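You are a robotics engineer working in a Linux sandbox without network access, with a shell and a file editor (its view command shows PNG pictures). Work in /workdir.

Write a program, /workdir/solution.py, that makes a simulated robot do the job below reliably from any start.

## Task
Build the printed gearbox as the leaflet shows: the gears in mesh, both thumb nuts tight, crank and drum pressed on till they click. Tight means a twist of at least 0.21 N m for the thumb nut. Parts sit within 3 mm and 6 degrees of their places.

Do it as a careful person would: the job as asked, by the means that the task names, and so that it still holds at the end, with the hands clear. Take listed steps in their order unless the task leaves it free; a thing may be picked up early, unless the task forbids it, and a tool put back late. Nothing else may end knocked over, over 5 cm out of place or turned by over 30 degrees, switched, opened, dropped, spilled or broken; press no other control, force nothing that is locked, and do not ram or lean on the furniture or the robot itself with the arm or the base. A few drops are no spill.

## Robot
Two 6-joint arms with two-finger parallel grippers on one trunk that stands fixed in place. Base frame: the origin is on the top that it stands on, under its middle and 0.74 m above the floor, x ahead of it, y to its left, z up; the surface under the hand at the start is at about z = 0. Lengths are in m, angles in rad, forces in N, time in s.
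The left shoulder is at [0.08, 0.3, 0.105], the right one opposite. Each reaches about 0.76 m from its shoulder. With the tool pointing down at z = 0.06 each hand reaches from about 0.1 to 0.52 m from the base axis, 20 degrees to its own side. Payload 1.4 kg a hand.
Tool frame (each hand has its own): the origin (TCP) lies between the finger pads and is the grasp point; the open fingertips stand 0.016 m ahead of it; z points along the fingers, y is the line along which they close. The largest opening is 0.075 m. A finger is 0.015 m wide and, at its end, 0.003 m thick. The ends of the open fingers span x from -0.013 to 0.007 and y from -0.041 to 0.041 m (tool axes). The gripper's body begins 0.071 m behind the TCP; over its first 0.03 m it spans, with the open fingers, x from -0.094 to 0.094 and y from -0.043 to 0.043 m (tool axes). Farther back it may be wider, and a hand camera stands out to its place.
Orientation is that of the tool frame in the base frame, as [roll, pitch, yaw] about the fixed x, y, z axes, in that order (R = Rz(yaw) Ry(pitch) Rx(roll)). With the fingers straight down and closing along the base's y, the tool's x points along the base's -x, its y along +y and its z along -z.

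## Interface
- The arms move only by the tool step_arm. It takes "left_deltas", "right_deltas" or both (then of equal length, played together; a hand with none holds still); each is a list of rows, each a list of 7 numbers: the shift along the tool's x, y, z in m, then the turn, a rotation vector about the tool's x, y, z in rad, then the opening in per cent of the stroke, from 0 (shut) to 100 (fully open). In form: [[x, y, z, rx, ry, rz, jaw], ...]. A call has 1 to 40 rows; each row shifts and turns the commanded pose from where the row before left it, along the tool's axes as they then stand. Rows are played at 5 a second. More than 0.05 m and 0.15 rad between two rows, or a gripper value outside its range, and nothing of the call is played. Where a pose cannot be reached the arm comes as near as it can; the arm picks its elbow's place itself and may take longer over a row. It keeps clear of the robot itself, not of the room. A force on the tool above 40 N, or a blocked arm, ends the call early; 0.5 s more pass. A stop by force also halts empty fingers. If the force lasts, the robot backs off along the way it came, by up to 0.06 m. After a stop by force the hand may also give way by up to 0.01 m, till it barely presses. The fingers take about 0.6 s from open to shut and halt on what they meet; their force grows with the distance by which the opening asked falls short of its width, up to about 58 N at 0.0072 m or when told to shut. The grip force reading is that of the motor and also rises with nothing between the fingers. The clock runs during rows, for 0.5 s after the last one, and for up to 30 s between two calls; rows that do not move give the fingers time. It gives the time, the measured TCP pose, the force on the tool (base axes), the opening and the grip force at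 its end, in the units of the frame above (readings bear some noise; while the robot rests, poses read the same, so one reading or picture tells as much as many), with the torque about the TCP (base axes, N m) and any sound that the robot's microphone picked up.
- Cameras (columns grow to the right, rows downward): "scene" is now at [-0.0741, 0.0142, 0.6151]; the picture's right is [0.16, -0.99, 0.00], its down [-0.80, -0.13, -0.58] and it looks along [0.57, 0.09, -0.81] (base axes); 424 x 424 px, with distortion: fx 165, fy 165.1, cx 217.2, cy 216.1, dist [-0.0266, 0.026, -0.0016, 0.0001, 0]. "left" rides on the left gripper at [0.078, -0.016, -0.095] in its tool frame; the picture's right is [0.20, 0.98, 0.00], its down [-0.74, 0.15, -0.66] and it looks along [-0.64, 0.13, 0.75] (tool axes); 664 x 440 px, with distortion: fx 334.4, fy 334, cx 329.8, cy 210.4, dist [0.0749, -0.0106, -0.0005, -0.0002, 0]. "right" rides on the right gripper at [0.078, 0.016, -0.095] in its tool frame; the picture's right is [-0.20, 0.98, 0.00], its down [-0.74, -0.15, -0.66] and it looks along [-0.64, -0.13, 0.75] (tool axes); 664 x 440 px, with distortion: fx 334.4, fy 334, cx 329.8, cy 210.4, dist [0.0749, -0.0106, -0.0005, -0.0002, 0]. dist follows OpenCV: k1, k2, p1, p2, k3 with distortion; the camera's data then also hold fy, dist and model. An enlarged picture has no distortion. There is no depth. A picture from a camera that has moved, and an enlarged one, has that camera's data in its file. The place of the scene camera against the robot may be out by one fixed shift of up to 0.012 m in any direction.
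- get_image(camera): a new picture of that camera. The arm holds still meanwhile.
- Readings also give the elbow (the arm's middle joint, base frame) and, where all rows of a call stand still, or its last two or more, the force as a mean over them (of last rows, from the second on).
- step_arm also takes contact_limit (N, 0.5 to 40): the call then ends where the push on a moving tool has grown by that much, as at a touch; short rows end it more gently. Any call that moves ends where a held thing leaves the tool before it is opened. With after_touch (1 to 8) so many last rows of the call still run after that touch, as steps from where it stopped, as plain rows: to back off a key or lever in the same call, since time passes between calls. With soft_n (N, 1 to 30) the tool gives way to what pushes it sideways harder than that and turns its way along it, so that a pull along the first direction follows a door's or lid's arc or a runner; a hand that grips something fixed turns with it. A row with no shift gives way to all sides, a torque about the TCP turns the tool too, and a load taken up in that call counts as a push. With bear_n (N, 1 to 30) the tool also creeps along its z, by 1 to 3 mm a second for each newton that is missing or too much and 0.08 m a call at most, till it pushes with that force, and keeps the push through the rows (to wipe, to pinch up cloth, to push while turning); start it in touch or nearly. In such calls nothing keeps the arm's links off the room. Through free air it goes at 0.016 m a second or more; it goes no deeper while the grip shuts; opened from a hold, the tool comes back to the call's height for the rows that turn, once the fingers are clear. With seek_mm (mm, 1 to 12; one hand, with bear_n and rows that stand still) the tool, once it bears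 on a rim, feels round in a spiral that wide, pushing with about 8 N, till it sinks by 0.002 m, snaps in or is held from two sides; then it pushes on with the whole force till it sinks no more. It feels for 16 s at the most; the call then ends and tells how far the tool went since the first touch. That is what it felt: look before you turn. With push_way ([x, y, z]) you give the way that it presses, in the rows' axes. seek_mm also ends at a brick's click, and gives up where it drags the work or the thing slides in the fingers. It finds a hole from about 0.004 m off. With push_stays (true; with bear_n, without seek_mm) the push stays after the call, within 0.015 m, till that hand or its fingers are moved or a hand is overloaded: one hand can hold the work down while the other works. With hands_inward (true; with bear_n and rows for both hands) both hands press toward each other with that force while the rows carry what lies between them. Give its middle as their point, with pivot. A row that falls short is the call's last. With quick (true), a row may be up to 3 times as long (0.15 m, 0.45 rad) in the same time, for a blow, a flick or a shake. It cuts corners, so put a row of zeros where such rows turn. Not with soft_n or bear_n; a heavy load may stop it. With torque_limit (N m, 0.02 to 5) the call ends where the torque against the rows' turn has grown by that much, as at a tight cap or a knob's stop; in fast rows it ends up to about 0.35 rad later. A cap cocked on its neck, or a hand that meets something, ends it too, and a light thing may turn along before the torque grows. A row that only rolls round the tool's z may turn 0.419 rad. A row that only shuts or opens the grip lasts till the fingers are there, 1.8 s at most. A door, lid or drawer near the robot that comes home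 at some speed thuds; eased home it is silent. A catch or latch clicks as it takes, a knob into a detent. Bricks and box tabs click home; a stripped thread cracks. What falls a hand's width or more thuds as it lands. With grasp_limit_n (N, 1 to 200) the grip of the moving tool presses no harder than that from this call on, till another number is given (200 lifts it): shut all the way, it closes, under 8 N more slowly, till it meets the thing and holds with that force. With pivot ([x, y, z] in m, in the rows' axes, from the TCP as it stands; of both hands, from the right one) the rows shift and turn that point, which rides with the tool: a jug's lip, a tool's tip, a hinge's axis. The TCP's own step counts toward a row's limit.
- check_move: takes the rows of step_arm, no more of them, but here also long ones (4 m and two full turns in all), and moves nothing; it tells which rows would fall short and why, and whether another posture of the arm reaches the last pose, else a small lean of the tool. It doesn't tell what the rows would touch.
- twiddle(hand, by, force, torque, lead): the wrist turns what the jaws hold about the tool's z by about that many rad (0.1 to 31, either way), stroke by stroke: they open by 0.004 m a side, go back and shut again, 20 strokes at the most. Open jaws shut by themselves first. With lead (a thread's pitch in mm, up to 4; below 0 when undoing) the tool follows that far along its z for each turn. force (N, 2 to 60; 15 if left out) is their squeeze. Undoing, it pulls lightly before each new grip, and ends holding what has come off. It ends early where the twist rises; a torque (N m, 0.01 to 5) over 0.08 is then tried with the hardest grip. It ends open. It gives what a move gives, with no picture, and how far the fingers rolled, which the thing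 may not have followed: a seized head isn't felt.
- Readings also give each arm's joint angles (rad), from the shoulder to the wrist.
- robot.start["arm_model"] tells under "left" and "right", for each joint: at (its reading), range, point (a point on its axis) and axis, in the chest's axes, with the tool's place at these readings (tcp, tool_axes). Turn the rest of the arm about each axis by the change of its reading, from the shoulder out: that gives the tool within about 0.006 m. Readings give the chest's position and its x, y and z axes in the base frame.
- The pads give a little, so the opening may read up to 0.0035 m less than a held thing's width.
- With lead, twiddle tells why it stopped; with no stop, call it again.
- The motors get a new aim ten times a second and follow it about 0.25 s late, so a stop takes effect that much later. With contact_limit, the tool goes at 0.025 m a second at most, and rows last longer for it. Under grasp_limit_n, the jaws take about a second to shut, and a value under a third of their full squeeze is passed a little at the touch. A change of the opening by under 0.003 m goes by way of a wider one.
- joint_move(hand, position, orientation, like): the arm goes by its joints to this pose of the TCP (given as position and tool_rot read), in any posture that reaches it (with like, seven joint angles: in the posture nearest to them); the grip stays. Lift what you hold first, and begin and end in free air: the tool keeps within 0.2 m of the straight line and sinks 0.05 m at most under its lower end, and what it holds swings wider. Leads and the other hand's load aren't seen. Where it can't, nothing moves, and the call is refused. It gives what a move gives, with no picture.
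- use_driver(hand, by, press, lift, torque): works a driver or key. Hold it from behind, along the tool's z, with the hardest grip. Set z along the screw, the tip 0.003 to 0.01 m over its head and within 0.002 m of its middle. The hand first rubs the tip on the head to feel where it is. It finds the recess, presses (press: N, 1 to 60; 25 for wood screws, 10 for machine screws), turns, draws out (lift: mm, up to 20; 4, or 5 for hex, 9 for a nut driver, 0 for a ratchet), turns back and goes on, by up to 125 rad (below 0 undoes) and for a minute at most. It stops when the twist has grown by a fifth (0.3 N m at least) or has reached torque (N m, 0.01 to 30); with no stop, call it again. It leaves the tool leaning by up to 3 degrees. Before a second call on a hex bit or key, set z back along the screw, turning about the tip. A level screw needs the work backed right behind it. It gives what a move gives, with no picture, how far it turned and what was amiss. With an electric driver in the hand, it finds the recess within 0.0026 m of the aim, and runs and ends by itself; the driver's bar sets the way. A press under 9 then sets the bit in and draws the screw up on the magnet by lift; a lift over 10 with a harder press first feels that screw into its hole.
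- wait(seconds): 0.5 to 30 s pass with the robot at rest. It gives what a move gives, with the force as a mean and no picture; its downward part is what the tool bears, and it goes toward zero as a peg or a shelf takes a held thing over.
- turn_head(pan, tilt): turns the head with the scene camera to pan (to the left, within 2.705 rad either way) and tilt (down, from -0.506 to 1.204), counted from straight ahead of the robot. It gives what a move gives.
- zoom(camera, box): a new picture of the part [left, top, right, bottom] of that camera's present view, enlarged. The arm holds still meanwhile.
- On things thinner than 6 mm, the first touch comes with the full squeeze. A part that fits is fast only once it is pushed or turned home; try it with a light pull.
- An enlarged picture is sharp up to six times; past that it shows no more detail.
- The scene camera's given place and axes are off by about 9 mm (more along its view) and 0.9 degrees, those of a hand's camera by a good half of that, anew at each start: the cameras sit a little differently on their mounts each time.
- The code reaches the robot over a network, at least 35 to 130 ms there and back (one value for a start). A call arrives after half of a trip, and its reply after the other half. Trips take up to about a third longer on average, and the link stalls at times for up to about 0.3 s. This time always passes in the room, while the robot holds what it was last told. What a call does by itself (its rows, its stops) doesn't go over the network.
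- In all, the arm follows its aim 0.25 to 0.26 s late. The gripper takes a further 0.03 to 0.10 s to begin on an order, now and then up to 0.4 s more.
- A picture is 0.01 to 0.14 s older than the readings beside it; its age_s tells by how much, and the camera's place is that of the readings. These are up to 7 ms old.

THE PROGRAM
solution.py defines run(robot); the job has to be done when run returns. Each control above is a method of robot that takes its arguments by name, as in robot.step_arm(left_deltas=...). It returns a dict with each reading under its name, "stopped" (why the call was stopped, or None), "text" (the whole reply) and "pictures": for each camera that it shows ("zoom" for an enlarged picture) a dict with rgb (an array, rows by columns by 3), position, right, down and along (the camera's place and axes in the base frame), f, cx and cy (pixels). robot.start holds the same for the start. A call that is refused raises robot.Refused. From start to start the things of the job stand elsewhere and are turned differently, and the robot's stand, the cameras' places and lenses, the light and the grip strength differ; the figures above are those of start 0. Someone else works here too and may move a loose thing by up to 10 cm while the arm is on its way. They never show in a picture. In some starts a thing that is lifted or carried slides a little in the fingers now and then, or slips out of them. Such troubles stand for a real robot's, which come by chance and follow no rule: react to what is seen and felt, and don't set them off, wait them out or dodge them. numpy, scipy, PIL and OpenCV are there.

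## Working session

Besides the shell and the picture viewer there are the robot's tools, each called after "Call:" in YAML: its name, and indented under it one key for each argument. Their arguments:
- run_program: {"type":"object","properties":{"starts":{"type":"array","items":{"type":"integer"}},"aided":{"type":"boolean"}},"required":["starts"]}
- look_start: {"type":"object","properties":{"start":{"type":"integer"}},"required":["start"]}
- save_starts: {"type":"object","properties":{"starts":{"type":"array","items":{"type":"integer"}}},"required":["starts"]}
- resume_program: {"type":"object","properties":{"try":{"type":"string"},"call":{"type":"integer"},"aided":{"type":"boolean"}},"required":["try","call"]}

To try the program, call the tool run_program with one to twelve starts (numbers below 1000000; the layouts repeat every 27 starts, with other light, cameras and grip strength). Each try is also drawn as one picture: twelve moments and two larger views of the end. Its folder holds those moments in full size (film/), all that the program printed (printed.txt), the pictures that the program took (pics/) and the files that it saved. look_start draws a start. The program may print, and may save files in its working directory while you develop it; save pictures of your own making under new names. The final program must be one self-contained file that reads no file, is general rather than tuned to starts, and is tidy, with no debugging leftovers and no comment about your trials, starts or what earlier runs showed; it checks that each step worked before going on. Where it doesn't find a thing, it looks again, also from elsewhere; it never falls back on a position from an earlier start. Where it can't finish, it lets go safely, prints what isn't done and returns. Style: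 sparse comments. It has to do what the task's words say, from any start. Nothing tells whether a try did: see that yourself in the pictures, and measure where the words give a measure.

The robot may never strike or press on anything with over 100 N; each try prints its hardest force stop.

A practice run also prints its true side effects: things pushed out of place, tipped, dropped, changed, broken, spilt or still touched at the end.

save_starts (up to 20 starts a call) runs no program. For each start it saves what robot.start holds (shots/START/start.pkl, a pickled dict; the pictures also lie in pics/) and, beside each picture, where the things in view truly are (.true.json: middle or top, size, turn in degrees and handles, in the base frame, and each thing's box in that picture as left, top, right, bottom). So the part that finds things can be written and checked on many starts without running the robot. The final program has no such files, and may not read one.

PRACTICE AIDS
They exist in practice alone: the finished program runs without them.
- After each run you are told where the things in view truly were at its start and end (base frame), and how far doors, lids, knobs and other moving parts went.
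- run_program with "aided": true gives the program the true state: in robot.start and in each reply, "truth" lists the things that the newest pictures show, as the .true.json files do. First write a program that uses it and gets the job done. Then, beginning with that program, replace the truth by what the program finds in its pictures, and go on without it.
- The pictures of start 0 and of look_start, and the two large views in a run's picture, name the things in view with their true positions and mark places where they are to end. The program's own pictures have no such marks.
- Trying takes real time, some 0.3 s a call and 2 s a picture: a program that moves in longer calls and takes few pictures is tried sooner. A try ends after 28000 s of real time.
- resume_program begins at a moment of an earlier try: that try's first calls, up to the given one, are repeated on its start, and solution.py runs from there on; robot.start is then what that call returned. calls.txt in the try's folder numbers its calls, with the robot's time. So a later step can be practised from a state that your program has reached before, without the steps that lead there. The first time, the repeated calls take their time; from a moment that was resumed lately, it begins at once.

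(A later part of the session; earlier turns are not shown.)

View /workdir/pics/a.png

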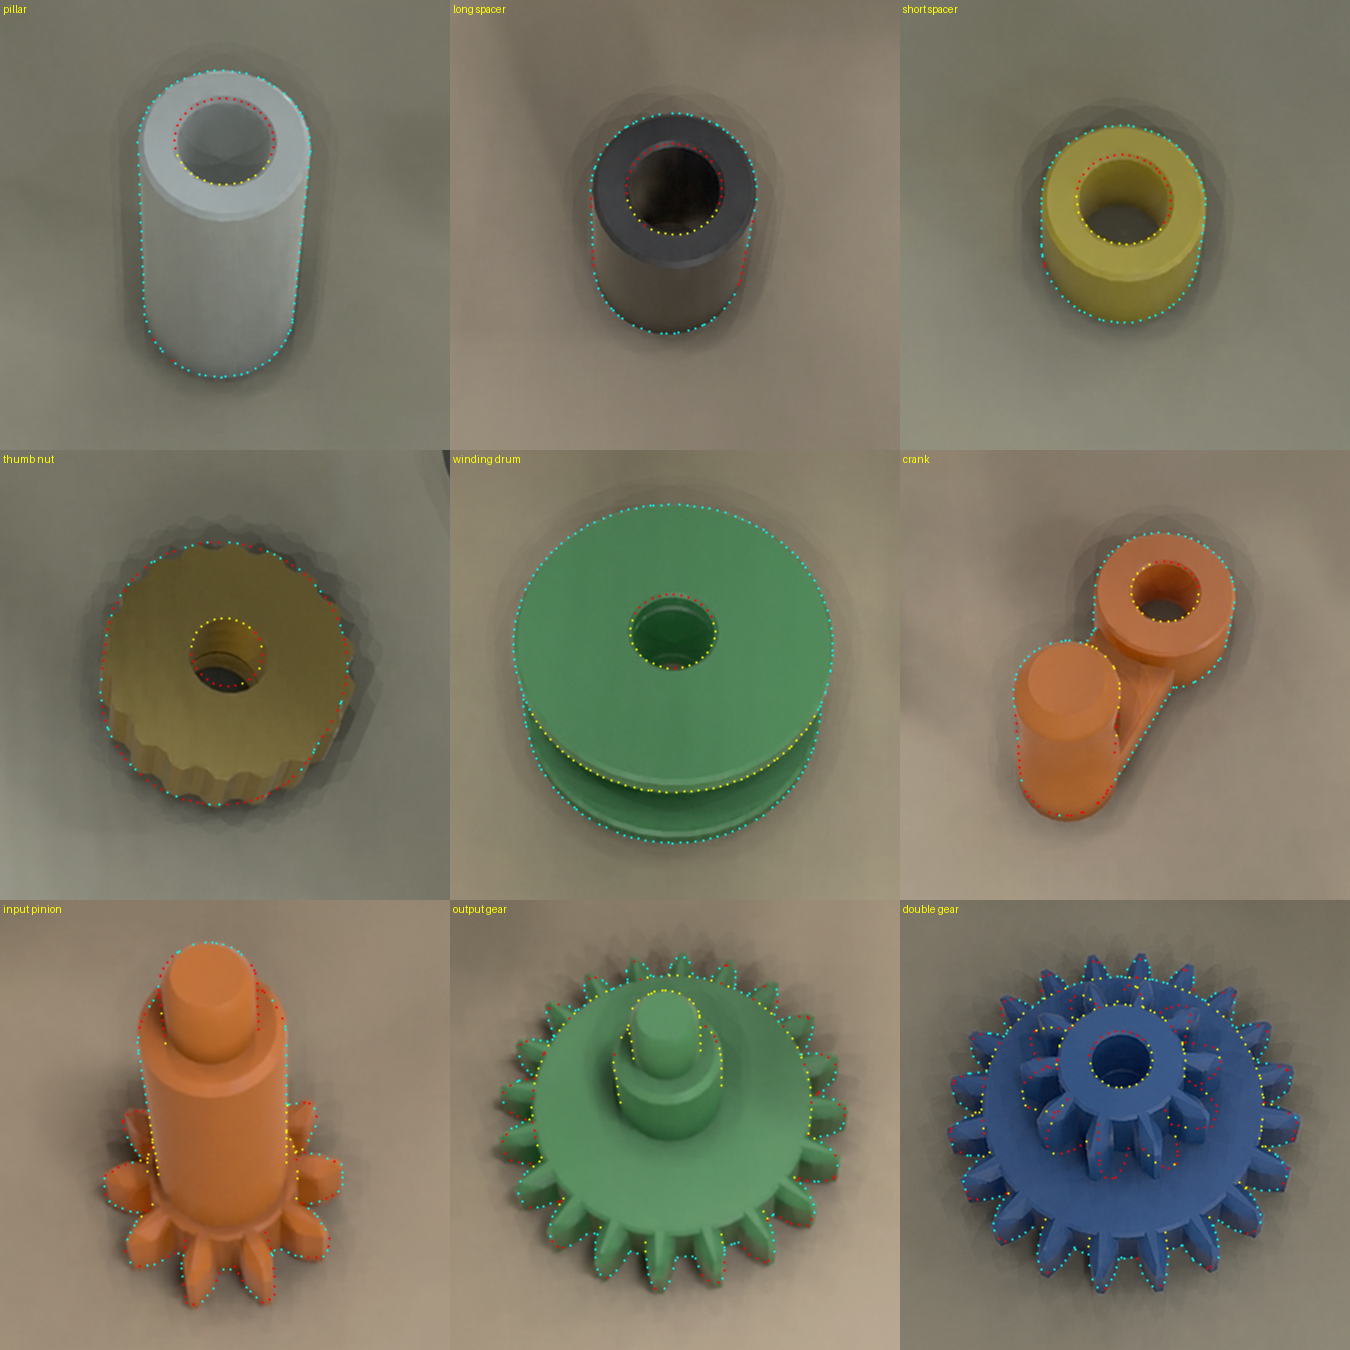

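```bash
cd /workdir && ls -la . src dev runs && cat src/a_geom.py
```

```text
.:
total 52
drwxr-xr-x  8 agent agent 4096 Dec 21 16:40 .
drwxr-xr-x 22 root  root  4096 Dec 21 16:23 ..
drwxr-xr-x  2 agent agent 4096 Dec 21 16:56 dev
-rw-r--r--  1 agent agent  768 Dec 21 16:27 montage.py
drwxr-xr-x  2 agent agent 4096 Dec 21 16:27 pics
drwxr-xr-x 14 agent agent 4096 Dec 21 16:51 runs
drwxr-xr-x 19 agent agent 4096 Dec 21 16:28 shots
-rw-r--r--  1 agent agent 9505 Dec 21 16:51 solution.py
drwxr-xr-x  2 agent agent 4096 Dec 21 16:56 src
drwxr-xr-x  3 agent agent 4096 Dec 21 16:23 start0

dev:
total 720772
drwxr-xr-x 2 agent agent      4096 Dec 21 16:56 .
drwxr-xr-x 8 agent agent      4096 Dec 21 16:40 ..
-rw-r--r-- 1 agent agent      1216 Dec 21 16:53 colstat.py
-rw-r--r-- 1 agent agent      1439 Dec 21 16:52 grid.py
-rw-r--r-- 1 agent agent      1181 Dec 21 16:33 kin.py
-rw-r--r-- 1 agent agent      1272 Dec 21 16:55 lib.py
-rw-r--r-- 1 agent agent      2106 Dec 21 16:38 m_base.pkl
-rw-r--r-- 1 agent agent      1465 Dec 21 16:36 m_base.py
-rw-r--r-- 1 agent agent      2934 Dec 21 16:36 m_base2.py
-rw-r--r-- 1 agent agent 737985646 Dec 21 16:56 m_parts.pkl
-rw-r--r-- 1 agent agent      1416 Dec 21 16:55 m_parts.py
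-rw-r--r-- 1 agent agent      3191 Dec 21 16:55 pmodels.py
-rw-r--r-- 1 agent agent       694 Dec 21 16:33 shots.py
-rw-r--r-- 1 agent agent      2634 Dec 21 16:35 vis0.py
-rw-r--r-- 1 agent agent      2144 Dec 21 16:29 x1.py
-rw-r--r-- 1 agent agent      1480 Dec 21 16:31 x2.py
-rw-r--r-- 1 agent agent      3830 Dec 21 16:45 x3.py
-rw-r--r-- 1 agent agent      1935 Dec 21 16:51 x4.py
-rw-r--r-- 1 agent agent      2277 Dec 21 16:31 xlib.py
-rw-r--r-- 1 agent agent      3204 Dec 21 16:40 xlib2.py

runs:
total 56
drwxr-xr-x 14 agent agent 4096 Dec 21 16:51 .
drwxr-xr-x  8 agent agent 4096 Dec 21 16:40 ..
drwxr-xr-x  3 agent agent 4096 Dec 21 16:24 001_start0
drwxr-xr-x  4 agent agent 4096 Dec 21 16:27 003_start0
drwxr-xr-x  4 agent agent 4096 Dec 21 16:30 005_start0
drwxr-xr-x  4 agent agent 4096 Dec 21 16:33 006_start0
drwxr-xr-x  4 agent agent 4096 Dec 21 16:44 007_start1
drwxr-xr-x  4 agent agent 4096 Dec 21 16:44 007_start6
drwxr-xr-x  4 agent agent 4096 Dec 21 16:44 007_start8
drwxr-xr-x  4 agent agent 4096 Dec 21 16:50 008_start12
drwxr-xr-x  4 agent agent 4096 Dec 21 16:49 008_start13
drwxr-xr-x  4 agent agent 4096 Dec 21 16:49 008_start16
drwxr-xr-x  4 agent agent 4096 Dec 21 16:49 008_start3
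drwxr-xr-x  4 agent agent 4096 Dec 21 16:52 009_start7

src:
total 32
drwxr-xr-x 2 agent agent  4096 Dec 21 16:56 .
drwxr-xr-x 8 agent agent  4096 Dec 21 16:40 ..
-rw-r--r-- 1 agent agent  4403 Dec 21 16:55 a_geom.py
-rw-r--r-- 1 agent agent 14395 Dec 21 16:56 b_vision.py
"""Builds the printed gearbox. Lengths are in mm, poses are 4 x 4 matrices."""
import cv2
import numpy as np
from scipy.spatial import ConvexHull
from scipy.spatial.transform import Rotation

UP = np.array([0., 0., 1.])
DEG = np.pi / 180


def rot(w):
    return cv2.Rodrigues(np.array(w, float))[0]


def rotvec(R):
    return Rotation.from_matrix(R).as_rotvec()


def pose(p=(0, 0, 0), R=None):
    T = np.eye(4)
    T[:3, 3] = p
    if R is not None:
        T[:3, :3] = R
    return T


def flat(x, y, z=0., yaw=0.):
    return pose((x, y, z), rot(UP * yaw))


def inv(T):
    return pose(-T[:3, :3].T @ T[:3, 3], T[:3, :3].T)


def apply(T, X):
    return np.asarray(X, float) @ T[:3, :3].T + T[:3, 3]


def shifted(T, d):
    return pose(T[:3, 3] + d, T[:3, :3])


def unit(v):
    return v / np.maximum(np.linalg.norm(v, axis=-1, keepdims=True), 1e-12)


def wrap(a, period=2 * np.pi):
    return (a + period / 2) % period - period / 2


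def yaw_of(T):
    return np.arctan2(T[1, 0], T[0, 0])


def lean_of(T):
    return np.arccos(np.clip(T[2, 2], -1, 1))


def swing(a, b):
    """The smallest rotation that takes the direction a to b."""
    c = np.cross(a, b)
    return rot(unit(c) * np.arctan2(np.linalg.norm(c), a @ b))


def tool_down(yaw, tilt=0.):
    """Fingers down, the camera looking toward yaw; a positive tilt points the fingers that way too."""
    return rot(UP * yaw) @ rot((0, -tilt, 0)) @ np.diag([-1., 1., -1.])


class Chain:
    """Kinematics of one arm. Joints: turret, shoulder, elbow, wrist pitch, wrist swing, roll."""
    USED = [0, 1, 3, 4, 5, 6]
    SQUARE = np.array([0, 0, 1, 1, 1, 0]) * np.pi / 2

    def __init__(self, model, chest):
        at, self.limits, point, axis = (np.array(model[k], float)[self.USED] for k in ('at', 'range', 'point', 'axis'))
        self.zero, self.points, self.axes = at, point * 1e3 + chest, unit(axis)
        self.tcp = pose(np.array(model['tcp']) * 1e3 + chest, Rotation.from_matrix(np.array(model['tool_axes']).T).as_matrix())
        self.tcp, self.points, self.axes = self.forward(self.SQUARE)
        self.zero, self.sense = self.SQUARE, np.sign(self.axes[0, 2])
        foot, shoulder, elbow, pitch, hinge, roll = self.points
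        self.foot = foot[:2]
        self.shoulder = np.array([shoulder[0] - foot[0], shoulder[2]])
        self.upper, self.fore = elbow[2] - shoulder[2], (pitch - elbow)[[0, 2]]
        self.drop = pitch[2] - hinge[2]
        self.wrist = apply(inv(self.tcp), (roll[0], roll[1], hinge[2]))

    def forward(self, q):
        T, points, axes = np.eye(4), [], []
        for p, a, turn in zip(self.points, self.axes, q - self.zero):
            points.append(apply(T, p))
            axes.append(T[:3, :3] @ a)
            R = rot(a * turn)
            T = T @ pose(p - R @ p, R)
        return T @ self.tcp, np.array(points), np.array(axes)

    def solve(self, T):
        """Joint angles for one pose or a stack of poses; NaN where the arm is too short."""
        R = T[..., :3, :3]
        w = T[..., :3, 3] + R @ self.wrist
        bearing = np.arctan2(w[..., 1] - self.foot[1], w[..., 0] - self.foot[0])
        c, s = np.cos(bearing), np.sin(bearing)
        out, side = np.stack([c, s, 0 * c], -1), np.stack([-s, c, 0 * c], -1)
        z = R[..., 2]
        tilt = np.arctan2((z * out).sum(-1), -z[..., 2])
        r = np.hypot(w[..., 0] - self.foot[0], w[..., 1] - self.foot[1]) - self.drop * np.sin(tilt) - self.shoulder[0]
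        h = w[..., 2] + self.drop * np.cos(tilt) - self.shoulder[1]
        a, b, d = self.upper, np.hypot(*self.fore), np.hypot(r, h)
        with np.errstate(invalid='ignore'):
            q1 = np.arctan2(r, h) - np.arccos((a * a + d * d - b * b) / (2 * a * d))
            q2 = np.arccos((d * d - a * a - b * b) / (2 * a * b)) + np.arctan2(self.fore[1], self.fore[0])
        hinge = out * np.cos(tilt)[..., None] + UP * np.sin(tilt)[..., None]
        q4 = np.pi / 2 - self.sense * np.arcsin(np.clip((z * side).sum(-1), -1, 1))
        q5 = self.sense * np.arctan2((hinge * R[..., 1]).sum(-1), -(hinge * R[..., 0]).sum(-1))
        return np.stack([self.sense * bearing, q1, q2, 1.5 * np.pi - tilt - q1 - q2 - np.pi / 2, q4, q5], -1)

    def margin(self, q):
        """Distance to the nearest joint limit; negative where the pose is out of reach."""
        return np.nan_to_num(np.minimum(q - self.limits[:, 0], self.limits[:, 1] - q).min(-1), nan=-1.)
```

```bash
cd /workdir && cat src/b_vision.py && cat dev/lib.py dev/shots.py dev/pmodels.py dev/m_parts.py
```

```text
# Log chroma (R/G, B/G) of each material against that of the table.
HUES = {'grey': (-.11, .21), 'yellow': (.10, -.93), 'brass': (.15, -.58), 'orange': (.58, -.60),
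        'green': (-.75, -.30), 'blue': (-.52, .73)}
COLOURS = ['table', 'white', 'black', *HUES]


def ramp(x, low, high):
    return np.clip((x - low) / (high - low), 0, 1)


def sample(image, P):
    P = P.astype(np.float32)
    return cv2.remap(image, P[..., 0], P[..., 1], cv2.INTER_LINEAR, borderMode=cv2.BORDER_REPLICATE)


class View:
    """An undistorted picture, the pose of its camera, and the pixels that are of no use."""

    def __init__(self, picture, table=(.12, -.23)):
        self.rgb, self.f, self.centre = picture['rgb'], picture['f'], np.array([picture['cx'], picture['cy']])
        axes = np.array([picture['right'], picture['down'], picture['along']]).T
        self.camera = pose(np.array(picture['position']) * 1e3, Rotation.from_matrix(axes).as_matrix())
        self.size = np.array(self.rgb.shape[1::-1])
        self.sharp = cv2.GaussianBlur(self.rgb.astype(np.float32), (0, 0), .6)
        log = np.log(cv2.GaussianBlur(self.sharp, (0, 0), .8) + 4)
        chroma, level = log[..., [0, 2]] - log[..., 1:2], log.mean(2)
        self.table = np.array(table, np.float32)
        few = chroma[::5, ::5].reshape(-1, 2)
        for width in (.08, .06, .05, .05):
            near = np.linalg.norm(few - self.table, axis=1) < width
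            if near.mean() > .08:
                self.table = few[near].mean(0)
        self.chroma, self.maps = chroma - self.table, {}
        weight = self.colour('table')
        small = [cv2.GaussianBlur(cv2.resize(a, None, fx=.125, fy=.125, interpolation=cv2.INTER_AREA), (0, 0), 4)
                 for a in (weight * level, weight)]
        mean = (weight * level).sum() / weight.sum() if weight.mean() > .02 else 4.5
        self.level = level - cv2.resize((small[0] + .01 * mean) / (small[1] + .01), tuple(map(int, self.size))).astype(np.float32)
        self.blind = np.zeros(self.rgb.shape[:2], np.uint8)

    def colour(self, name):
        """How well each pixel matches a material, from 0 to 1."""
        if name not in self.maps:
            if name == 'table':
                p = ramp(np.linalg.norm(self.chroma, axis=2), .16, .09)
            elif name == 'white':
                p = self.colour('grey') * ramp(self.level, -.45, -.15)
            elif name == 'black':
                p = (1 - self.colour('table')) * ramp(np.linalg.norm(self.chroma - np.float32(HUES['grey']), axis=2), .4, .25) * ramp(self.level, -.2, -.45)
            else:
                hue = np.float32(HUES[name])
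                along = self.chroma @ unit(hue)
                across = np.abs(self.chroma @ unit(hue[::-1] * np.float32([1, -1])))
                size = np.linalg.norm(hue)
                p = ramp(along, .3 * size, .65 * size) * ramp(across - .3 * along, .12, .04)
                if name == 'grey':
                    p = p * ramp(along, .6, .45)
            self.maps[name] = p.astype(np.float32)
        return self.maps[name]

    def project(self, X):
        return X[..., :2] / np.maximum(X[..., 2:], 5) * self.f + self.centre

    def pixel(self, X):
        return self.project(apply(inv(self.camera), X))

    def ground(self, P, z=0.):
        """Where the rays through the pixels P meet the height z."""
        P = np.asarray(P, float)
        rays = np.concatenate([(P - self.centre) / self.f, np.ones_like(P[..., :1])], -1) @ self.camera[:3, :3].T
        return self.camera[:3, 3] + rays * (z - self.camera[2, 3]) / np.minimum(rays[..., 2:], -1e-3)

    def paint(self, mask, hulls, T, value=1):
        M = inv(self.camera) @ T
        for vertices in hulls:
            X = apply(M, vertices)
            if X[:, 2].max() > 20:
                P = np.round(np.clip(self.project(X), -2e4, 2e4) * 16).astype(np.int32)
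                cv2.fillConvexPoly(mask, cv2.convexHull(P), value, shift=4)
        return mask

    def hide(self, hulls, T, margin):
        """Marks what stands in the way as blind, with a margin in pixels."""
        mask = self.paint(np.zeros_like(self.blind), hulls, T)
        self.blind |= cv2.distanceTransform(1 - mask, cv2.DIST_L2, 3) <= margin

    def usable(self, P, border=3):
        inside = ((P > border) & (P < self.size - 1 - border)).all(-1)
        x, y = np.moveaxis(np.clip(np.round(P), 0, self.size - 1).astype(int), -1, 0)
        return inside & (self.blind[y, x] == 0)


class Shape:
    """Convex solids (vertices, colour, whether their creases show) and flat outlines (points, colour within)."""

    def __init__(self, solids, outlines=()):
        self.solids, self.outlines = list(solids), list(outlines)
        self.hulls = [np.array(s[0], float) for s in self.solids]
        self.colours = np.array([COLOURS.index(s[1]) if s[1] else -1 for s in self.solids])
        edges, planes = [], []
        for vertices, colour, (_, _, creases) in zip(self.hulls, self.colours, self.solids):
            hull = ConvexHull(vertices)
            planes.append(hull.equations[np.unique(hull.equations.round(3), axis=0, return_index=True)[1]])
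            i, k = np.nonzero(hull.neighbors > np.arange(len(hull.neighbors))[:, None])
            n1, n2 = hull.equations[i, :3], hull.equations[hull.neighbors[i, k], :3]
            a, b = vertices[hull.simplices[i, (k + 1) % 3]], vertices[hull.simplices[i, (k + 2) % 3]]
            bend = (n1 * n2).sum(1)
            edges.append(np.c_[a, b, n1, n2, creases & (bend < .5), np.full(len(a), colour), np.zeros(len(a))][bend < .99999])
        for points, colour in self.outlines:
            a = np.array(points, float)
            b = np.roll(a, -1, 0)
            out = unit(np.cross(b - a, UP))
            edges.append(np.c_[a, b, UP + 0 * a, out, np.zeros(len(a)), np.full(len(a), COLOURS.index(colour) if colour else -1), np.ones(len(a))])
        self.edges = np.vstack(edges)
        self.planes, self.first = np.vstack(planes).astype(np.float32), np.cumsum([0] + [len(p) for p in planes[:-1]])
        self.vertices = np.vstack(self.hulls)
        self.middle = (self.vertices.min(0) + self.vertices.max(0)) / 2
        self.radius = np.linalg.norm(self.vertices - self.middle, axis=1).max()

    def placed(self, T):
        return Shape([(apply(T, v), *rest) for v, *rest in self.solids], [(apply(T, v), c) for v, c in self.outlines])

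    def __add__(self, other):
        return Shape(self.solids + other.solids, self.outlines + other.outlines)

    def crossing(self, X, eye, shrink):
        """Where each ray from the eye (0) through X (1) enters each solid; infinite for a miss."""
        start = (self.planes[:, :3] @ eye + self.planes[:, 3] + shrink).astype(np.float32)
        slope = (X - eye).astype(np.float32) @ self.planes[:, :3].T
        t = -start / np.where(np.abs(slope) < 1e-9, 1e-9, slope)
        enter = np.maximum.reduceat(np.where(slope < 0, t, -np.inf), self.first, axis=1)
        leave = np.minimum.reduceat(np.where(slope < 0, np.inf, t), self.first, axis=1)
        return np.where(enter < leave, enter, np.inf)

    def marks(self, view, T, spacing):
        """Points on the visible edges, their outward normals across the line of sight, and the colour
        within wherever the edge parts it from another one (else -1)."""
        M = inv(view.camera) @ T
        eye, e = inv(M)[:3, 3], self.edges
        front = [((eye - e[:, :3]) * e[:, k:k + 3]).sum(1) > 0 for k in (6, 9)]
        rim = np.where(e[:, 14] > 0, front[0], front[0] != front[1])
        keep = rim | (front[0] & front[1] & (e[:, 12] > 0))
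        e, rim = e[keep], rim[keep]
        ends = [apply(M, e[:, k:k + 3]) for k in (0, 3)]
        depth = np.maximum(np.maximum(ends[0][:, 2], ends[1][:, 2]), 60)
        length = np.linalg.norm(np.cross(e[:, 3:6] - e[:, :3], unit(e[:, :3] - eye)), axis=1) * view.f / depth
        run = np.r_[0, np.cumsum(length)]
        at = np.interp(np.arange(spacing / 2, run[-1], spacing), run, np.arange(len(run)))
        i = at.astype(int)
        e, rim = e[i], rim[i]
        X = e[:, :3] + (e[:, 3:6] - e[:, :3]) * (at - i)[:, None]
        keep = view.usable(view.project(apply(M, X))) & (apply(M, X)[:, 2] > 30)
        e, rim, X = e[keep], rim[keep], X[keep]
        N = unit(np.cross(e[:, 3:6] - e[:, :3], X - eye))
        N *= np.where((N * (e[:, 9:12] + e[:, 6:9] * (1 - e[:, 14:]))).sum(1) < 0, -1, 1)[:, None]
        keep = self.crossing(X + .1 * N, eye, .08).min(1, initial=np.inf) > 1
        e, rim, X, N = e[keep], rim[keep], X[keep], N[keep]
        behind = self.crossing(X + .7 * N, eye, 0)
        same = np.isfinite(behind).any(1) & (self.colours[behind.argmin(1)] == e[:, 13])
        return X, N, np.where(rim & (~same | (e[:, 14] > 0)), e[:, 13], -1).astype(int)


def find_edges(view, P, n, colour, reach, by_colour):
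    """Looks along the normals n from the pixels P for the best edge; gives its offset and its weight."""
    step = max(.5, reach / 16)
    lag = 2 if by_colour else 1
    pad = 6
    k = step * np.arange(-np.ceil(reach / step) - pad, np.ceil(reach / step) + pad + 1)
    Q = P[:, None] + n[:, None] * k[:, None]
    side = n[:, None, ::-1] * [1, -1] * 1.5
    strip = (sample(view.sharp, Q) + sample(view.sharp, Q + side) + sample(view.sharp, Q - side)) / 3
    ahead = lambda a, d: a[:, pad + d:a.shape[1] - pad + d]
    change = ahead(strip, lag) - ahead(strip, -lag)
    grey = change.mean(2, keepdims=True)
    strength = np.sqrt(grey[..., 0] ** 2 + 1.5 * ((change - grey) ** 2).sum(2))
    light = (ahead(strip, 4) + ahead(strip, -4)).mean(2) / 2 + 20
    score = np.tanh(strength / light / .25)
    for c in set(colour) - {-1}:
        p = sample(view.colour(COLOURS[c]), Q[colour == c])
        drop = np.clip((ahead(p, -6) + ahead(p, -3) - ahead(p, 3) - ahead(p, 6)) / 2, 0, 1)
        score[colour == c] = drop * (.3 + score[colour == c]) if by_colour else (.25 + drop) * score[colour == c] * 1.5
    if by_colour:
        score[colour < 0] = 0
    k = k[pad:-pad]
    rank = score * (1 + 1e-3 * strength) * np.exp(-.5 * (k / (.8 * reach)) ** 2) * ahead(view.usable(Q), 0)
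    if not by_colour:
        rank[:, 1:-1] *= (strength[:, 1:-1] >= strength[:, :-2]) & (strength[:, 1:-1] >= strength[:, 2:])
    j, i = 1 + rank[:, 1:-1].argmax(1), np.arange(len(P))
    a, b, c = (strength[i, j + d] for d in (-1, 0, 1))
    offset = k[j] + step * np.clip(.5 * (a - c) / np.minimum(a - 2 * b + c, -1e-6), -.5, .5)
    return offset, np.minimum(2 * score[i, j], 1) * (rank[i, j] > 0)


class Fit:
    """The pose of a shape in a view, found from a guess by its edges.

    The guess is trusted to sigma: turns about the shape's x, y, z (degrees), then shifts along them.
    reach is how far off, in pixels, the guess may lie."""

    def __init__(self, view, shape, guess, sigma, reach, start=None, spacing=5):
        self.T, self.share, self.count, self.cover = guess if start is None else start, 0., 0, np.eye(6) * 1e6
        prior = np.diag(1 / (np.array(sigma) * np.repeat([DEG, 1], 3)) ** 2)
        reaches = [r for r in reach * .62 ** np.arange(12) if r > 3.5] + [3.5, 3, 2.5]
        made = np.inf
        for reach in reaches:
            if reach < made * .45 or reach == 3:
                X, N, colour = shape.marks(view, self.T, spacing * (2 if reach > 8 else 1))
                made = reach
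            if len(X) < 12:
                self.share = 0.
                return
            M = inv(view.camera) @ self.T
            P = view.project(apply(M, X))
            n = unit(view.project(apply(M, X + .1 * N)) - P)
            offset, weight = find_edges(view, P, n, colour, reach, reach > 8)
            Q = P + n * offset[:, None]
            for scale in np.array([.6, .35, .2, .2]) * reach:
                M = inv(view.camera) @ self.T
                Y = apply(M, X)
                miss = ((Q - view.project(Y)) * n).sum(1)
                push = (np.c_[n, -(n * Y[:, :2]).sum(1) / Y[:, 2]] * view.f / Y[:, 2:]) @ M[:3, :3]
                J = np.c_[np.cross(X, push), push]
                w = weight / (1 + (miss / scale) ** 2) ** 2 / scale ** 2 * min(.5, 40 / len(X))
                D = inv(self.T) @ guess
                H = J.T @ (J * w[:, None]) + prior
                d = np.linalg.solve(H, J.T @ (w * miss) + prior @ np.r_[rotvec(D[:3, :3]), D[:3, 3]])
                self.T = self.T @ pose(d[3:], rot(d[:3]))
        good = weight * (np.abs(miss) < 1.2)
        outer = colour >= 0 if (colour >= 0).sum() > 10 else colour < 99
        self.share, self.count, self.cover = good[outer].mean(), good.sum(), np.linalg.inv(H)
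        self.X, self.miss, self.weight, self.colour, self.Q, self.n = X, miss, weight, colour, Q, n

    def spread(self, point):
        """The standard error of a point of the shape."""
        J = np.c_[np.cross(np.eye(3), point).T, np.eye(3)]
        return np.sqrt(np.linalg.eigvalsh(J @ self.cover @ J.T).max())


def match(view, shape, T, colour, radius):
    """Slides the silhouette at T over the picture by up to radius pixels; gives the scores and their pixels."""
    P = view.pixel(apply(T, shape.vertices))
    middle = view.pixel(apply(T, shape.middle))
    span = np.ptp(P, axis=0)
    zoom = min(1., 36 / span.min(), 160 / span.max())
    rim = int(np.clip(.16 * span.min() * zoom, 2, 6))
    corner = P.min(0) - (rim + 1) / zoom
    mask = np.zeros((span * zoom + 2 * rim + 4).astype(int)[::-1], np.uint8)
    for hull in shape.hulls:
        cv2.fillConvexPoly(mask, cv2.convexHull(np.round((view.pixel(apply(T, hull)) - corner) * zoom * 16).astype(np.int32)), 1, shift=4)
    ring = cv2.dilate(mask, cv2.getStructuringElement(cv2.MORPH_ELLIPSE, (2 * rim + 1,) * 2)) - mask
    play = int(radius * zoom) + 1
    warp = np.c_[np.eye(2) * zoom, play - corner * zoom]
    size = (mask.shape[1] + 2 * play, mask.shape[0] + 2 * play)
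    seen = cv2.warpAffine(1 - view.blind.astype(np.float32), warp, size)
    hue = cv2.warpAffine(cv2.blur(view.colour(colour), (int(1 / zoom) | 1,) * 2), warp, size) * seen
    means = []
    for part in (mask, ring):
        kernel = (part / part.sum()).astype(np.float32)
        means.append(cv2.matchTemplate(hue, kernel, cv2.TM_CCORR) / np.maximum(cv2.matchTemplate(seen, kernel, cv2.TM_CCORR), .6))
    shift = (np.stack(np.meshgrid(*[np.arange(2 * play + 1)] * 2), -1) - play) / zoom
    return means[0] - means[1], middle + shift
import os, glob
os.environ['OMP_NUM_THREADS']='1'; os.environ['OPENBLAS_NUM_THREADS']='1'
for _f in sorted(glob.glob('/workdir/src/[a-y]_*.py')): exec(compile(open(_f).read(), _f, 'exec'))
from shots import load, pic, mont
import pickle, time, sys
np.set_printoptions(precision=2, suppress=True, linewidth=200)
RUNS=['007_start1','007_start6','007_start8','008_start3','008_start12','008_start13','008_start16']
def show(view, fits, scale=1, crop=None, gamma=.7):
    im = cv2.resize((255*(view.rgb/255.)**gamma).astype(np.uint8), None, fx=scale, fy=scale, interpolation=cv2.INTER_CUBIC)
    b = cv2.resize(view.blind, im.shape[1::-1]) > 0; im[b] = im[b] * .7 + np.array([50, 0, 0])
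    allp=[]
    for f in fits:
        if not hasattr(f, 'X'): continue
        P = view.pixel(apply(f.T, f.X)); allp.append(P)
        for p, m, w, c in zip(P, f.miss, f.weight, f.colour):
            col = (255, 0, 0) if abs(m) > 1.2 or w < .2 else (0, 255, 255) if c >= 0 else (255, 255, 0)
            x, y = np.round((p + .5) * scale - .5).astype(int); im[max(y,0):y + 2, max(x,0):x + 2] = col
    if crop and allp:
        P = np.vstack(allp) * scale; c = (P.min(0) + P.max(0)) / 2
        im = cv2.getRectSubPix(im, (crop, crop), (float(int(c[0])), float(int(c[1]))))
    return im
import pickle, numpy as np
from PIL import Image, ImageDraw
def load(run):
    return pickle.load(open(f'/workdir/runs/{run}/shots.pkl','rb'))
def pic(r):
    return list(r['pictures'].values())[0]
def mont(items, out, cols=2, scale=1.0, rot=True):
    ims=[]
    for n,a in items:
        i=Image.fromarray(a)
        if rot: i=i.rotate(180)
        i=i.resize((int(i.width*scale),int(i.height*scale)),Image.LANCZOS)
        ImageDraw.Draw(i).text((3,3),n,fill=(255,255,0)); ims.append(i)
    w=max(i.width for i in ims);h=max(i.height for i in ims)
    M=Image.new('RGB',(w*cols,h*((len(ims)+cols-1)//cols)))
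    for k,i in enumerate(ims): M.paste(i,((k%cols)*w,(k//cols)*h))
    M.save(out)
from lib import *
def circle(r, z, x=0., y=0., n=48):
    a = np.arange(n) * 2 * np.pi / n
    return np.c_[x + r * np.cos(a), y + r * np.sin(a), np.full(n, z)]
def lathe(profile, x=0., y=0., n=48):
    return np.vstack([circle(r, z, x, y, n) for r, z in profile])
def rod(r, z0, z1, c0=0., c1=0., x=0., y=0., n=48):
    return lathe([(r - c0, z0), (r, z0 + c0), (r, z1 - c1), (r - c1, z1)], x, y, n)
def teeth(count, sections):
    one = np.array([(r, s * w, z) for r, w, *zs in sections for s in (-1, 1) for z in zs])
    return [apply(flat(0, 0, 0, k * 2 * np.pi / count), one) for k in range(count)]
def cog(n, p, k, z):
    return teeth(n, [(p[k+'root']-1, p[k+'w0'], z+p[k+'a0'], z+p[k+'b0']), (p[k+'mid'], p[k+'w1'], z+p[k+'a1'], z+p[k+'b1']), (p[k+'tip'], p[k+'w2'], z+p[k+'a2'], z+p[k+'b2'])])
def cogp(k, root, mid, tip): return {k+a: b for a, b in dict(root=root, mid=mid, tip=tip, w0=2.2, w1=1.8, w2=.8, a0=1., b0=9., a1=2., b1=8., a2=3., b2=7.).items()}
def tube(h, c): return dict(c=.5, hole=4.6, r=8., h=float(h)), lambda p: Shape([(rod(p['r'], 0, p['h'], p['c'], p['c']), c, False)], [(circle(p['hole'], p['h']), None)])
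M = {'pillar': tube(34, 'white'), 'long spacer': tube(22, 'black'), 'short spacer': tube(11, 'yellow'),
 'thumb nut': (dict(r=13.6, c=.5, hole=4., h=14.), lambda p: Shape([(rod(p['r'], 0, p['h'], p['c'], p['c']), 'brass', False)], [(circle(p['hole'], p['h']), None)])),
 'winding drum': (dict(r=20., c=.5, t=3., waist=14., hole=5.3, h=18.), lambda p: Shape([(rod(p['r'], 0, p['t'], p['c'], p['c']), 'green', False), (rod(p['r'], p['h'] - p['t'], p['h'], p['c'], p['c']), 'green', False), (rod(p['waist'], 1, 17), 'green', False)], [(circle(p['hole'], p['h']), None)])),
 'crank': (dict(r=11., c=.5, hh=12., hole=5.3, L=28., kr=7., h=30., kc=2., aw=7., ah=7.), lambda p: Shape([(rod(p['r'], 0, p['hh'], p['c'], p['c']), 'orange', False), (rod(p['kr'], 0, p['h'], .5, p['kc'], p['L']), 'orange', False), (np.array([(x, y*p['aw'], z) for x in (8, p['L']) for y in (-1, 1) for z in (0, p['ah'])]), 'orange', False)], [(circle(p['hole'], p['hh']), None)])),
 'input pinion': (dict(cogp('s', 9.4, 12.5, 15.), r=8., sh=44., sr=5., h=56., c=1.), lambda p: Shape([(v, 'orange', False) for v in cog(10, p, 's', 0) + [rod(p['sroot'], 0, 10, .3, .3), rod(p['r'], 9, p['sh'], 0, .5), rod(p['sr'], 40, p['h'], 0, p['c'])]])),
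 'output gear': (dict(cogp('b', 21.9, 25., 27.2), t=10., r=8., sh=22., sr=5., h=34., c=1.), lambda p: Shape([(v, 'green', False) for v in cog(20, p, 'b', 0) + [rod(p['broot'], 0, p['t'], .3, .3), rod(p['r'], 9, p['sh'], 0, .5), rod(p['sr'], 20, p['h'], 0, p['c'])]])),
 'double gear': (dict(cogp('b', 21.9, 25., 27.2), **cogp('s', 9.4, 12.5, 15.), t=10., h=22., hole=4.6, ph=0.), lambda p: Shape([(v, 'blue', False) for v in cog(20, p, 'b', 0) + [apply(flat(0,0,0,p['ph']*DEG),v) for v in cog(10, p, 's', 11)] + [rod(p['broot'], 0, p['t'], .3, .3), rod(p['sroot'], 9, p['h'], 0, .3)]], [(circle(p['hole'], p['h']), None)])),
}
COL = {'pillar': 'white', 'long spacer': 'black', 'short spacer': 'yellow', 'thumb nut': 'brass', 'winding drum': 'green', 'crank': 'orange', 'input pinion': 'orange', 'output gear': 'green', 'double gear': 'blue'}
from pmodels import *
def first(name, r, shape):
    v = View(pic(r)); t = r['thing']; G = flat(t['centre'][0]*1e3, t['centre'][1]*1e3, 0, t['yaw']*DEG)
    if name == 'crank': G = G @ pose((-12, 0, 0))
    sc, P = match(v, shape, G, COL[name], 200); j = np.unravel_index(sc.argmax(), sc.shape)
    G = shifted(G, v.ground(P[j], shape.middle[2]) - apply(G, shape.middle))
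    spins = {'double gear': np.arange(6)*6, 'output gear': np.arange(3)*6, 'input pinion': np.arange(4)*9}.get(name, [0])
    fs = [Fit(v, shape, G @ flat(0,0,0,s*DEG), (3,3,8,8,8,8), 10 if len(spins)>1 else 16) for s in spins]
    return v, max(fs, key=lambda f: f.count), sc.max(), t
if __name__ == '__main__':
    D = {}
    for run in RUNS:
        for n, r in load(run):
            if n == 'part' and r['thing']['name'] in M: D.setdefault(r['thing']['name'], []).append(r)
    out = {}; ims = []
    for name, (p, make) in M.items():
        shape = make(p); t0 = time.time(); out[name] = [first(name, r, shape) for r in D[name][:9]]
        print(name, '%.2fs' % ((time.time()-t0)/len(out[name])), 'match', np.array([o[2] for o in out[name]]), 'share', np.array([o[1].share for o in out[name]]))
        ims.append((name, show(out[name][1][0], [out[name][1][1]], 1.5, 450)))
    pickle.dump({k: [(o[0].__dict__, o[1].T, o[1].share, o[3]) for o in v] for k, v in out.items()}, open('m_parts.pkl', 'wb'))
    mont(ims, '../pics/a.png', 3)
```

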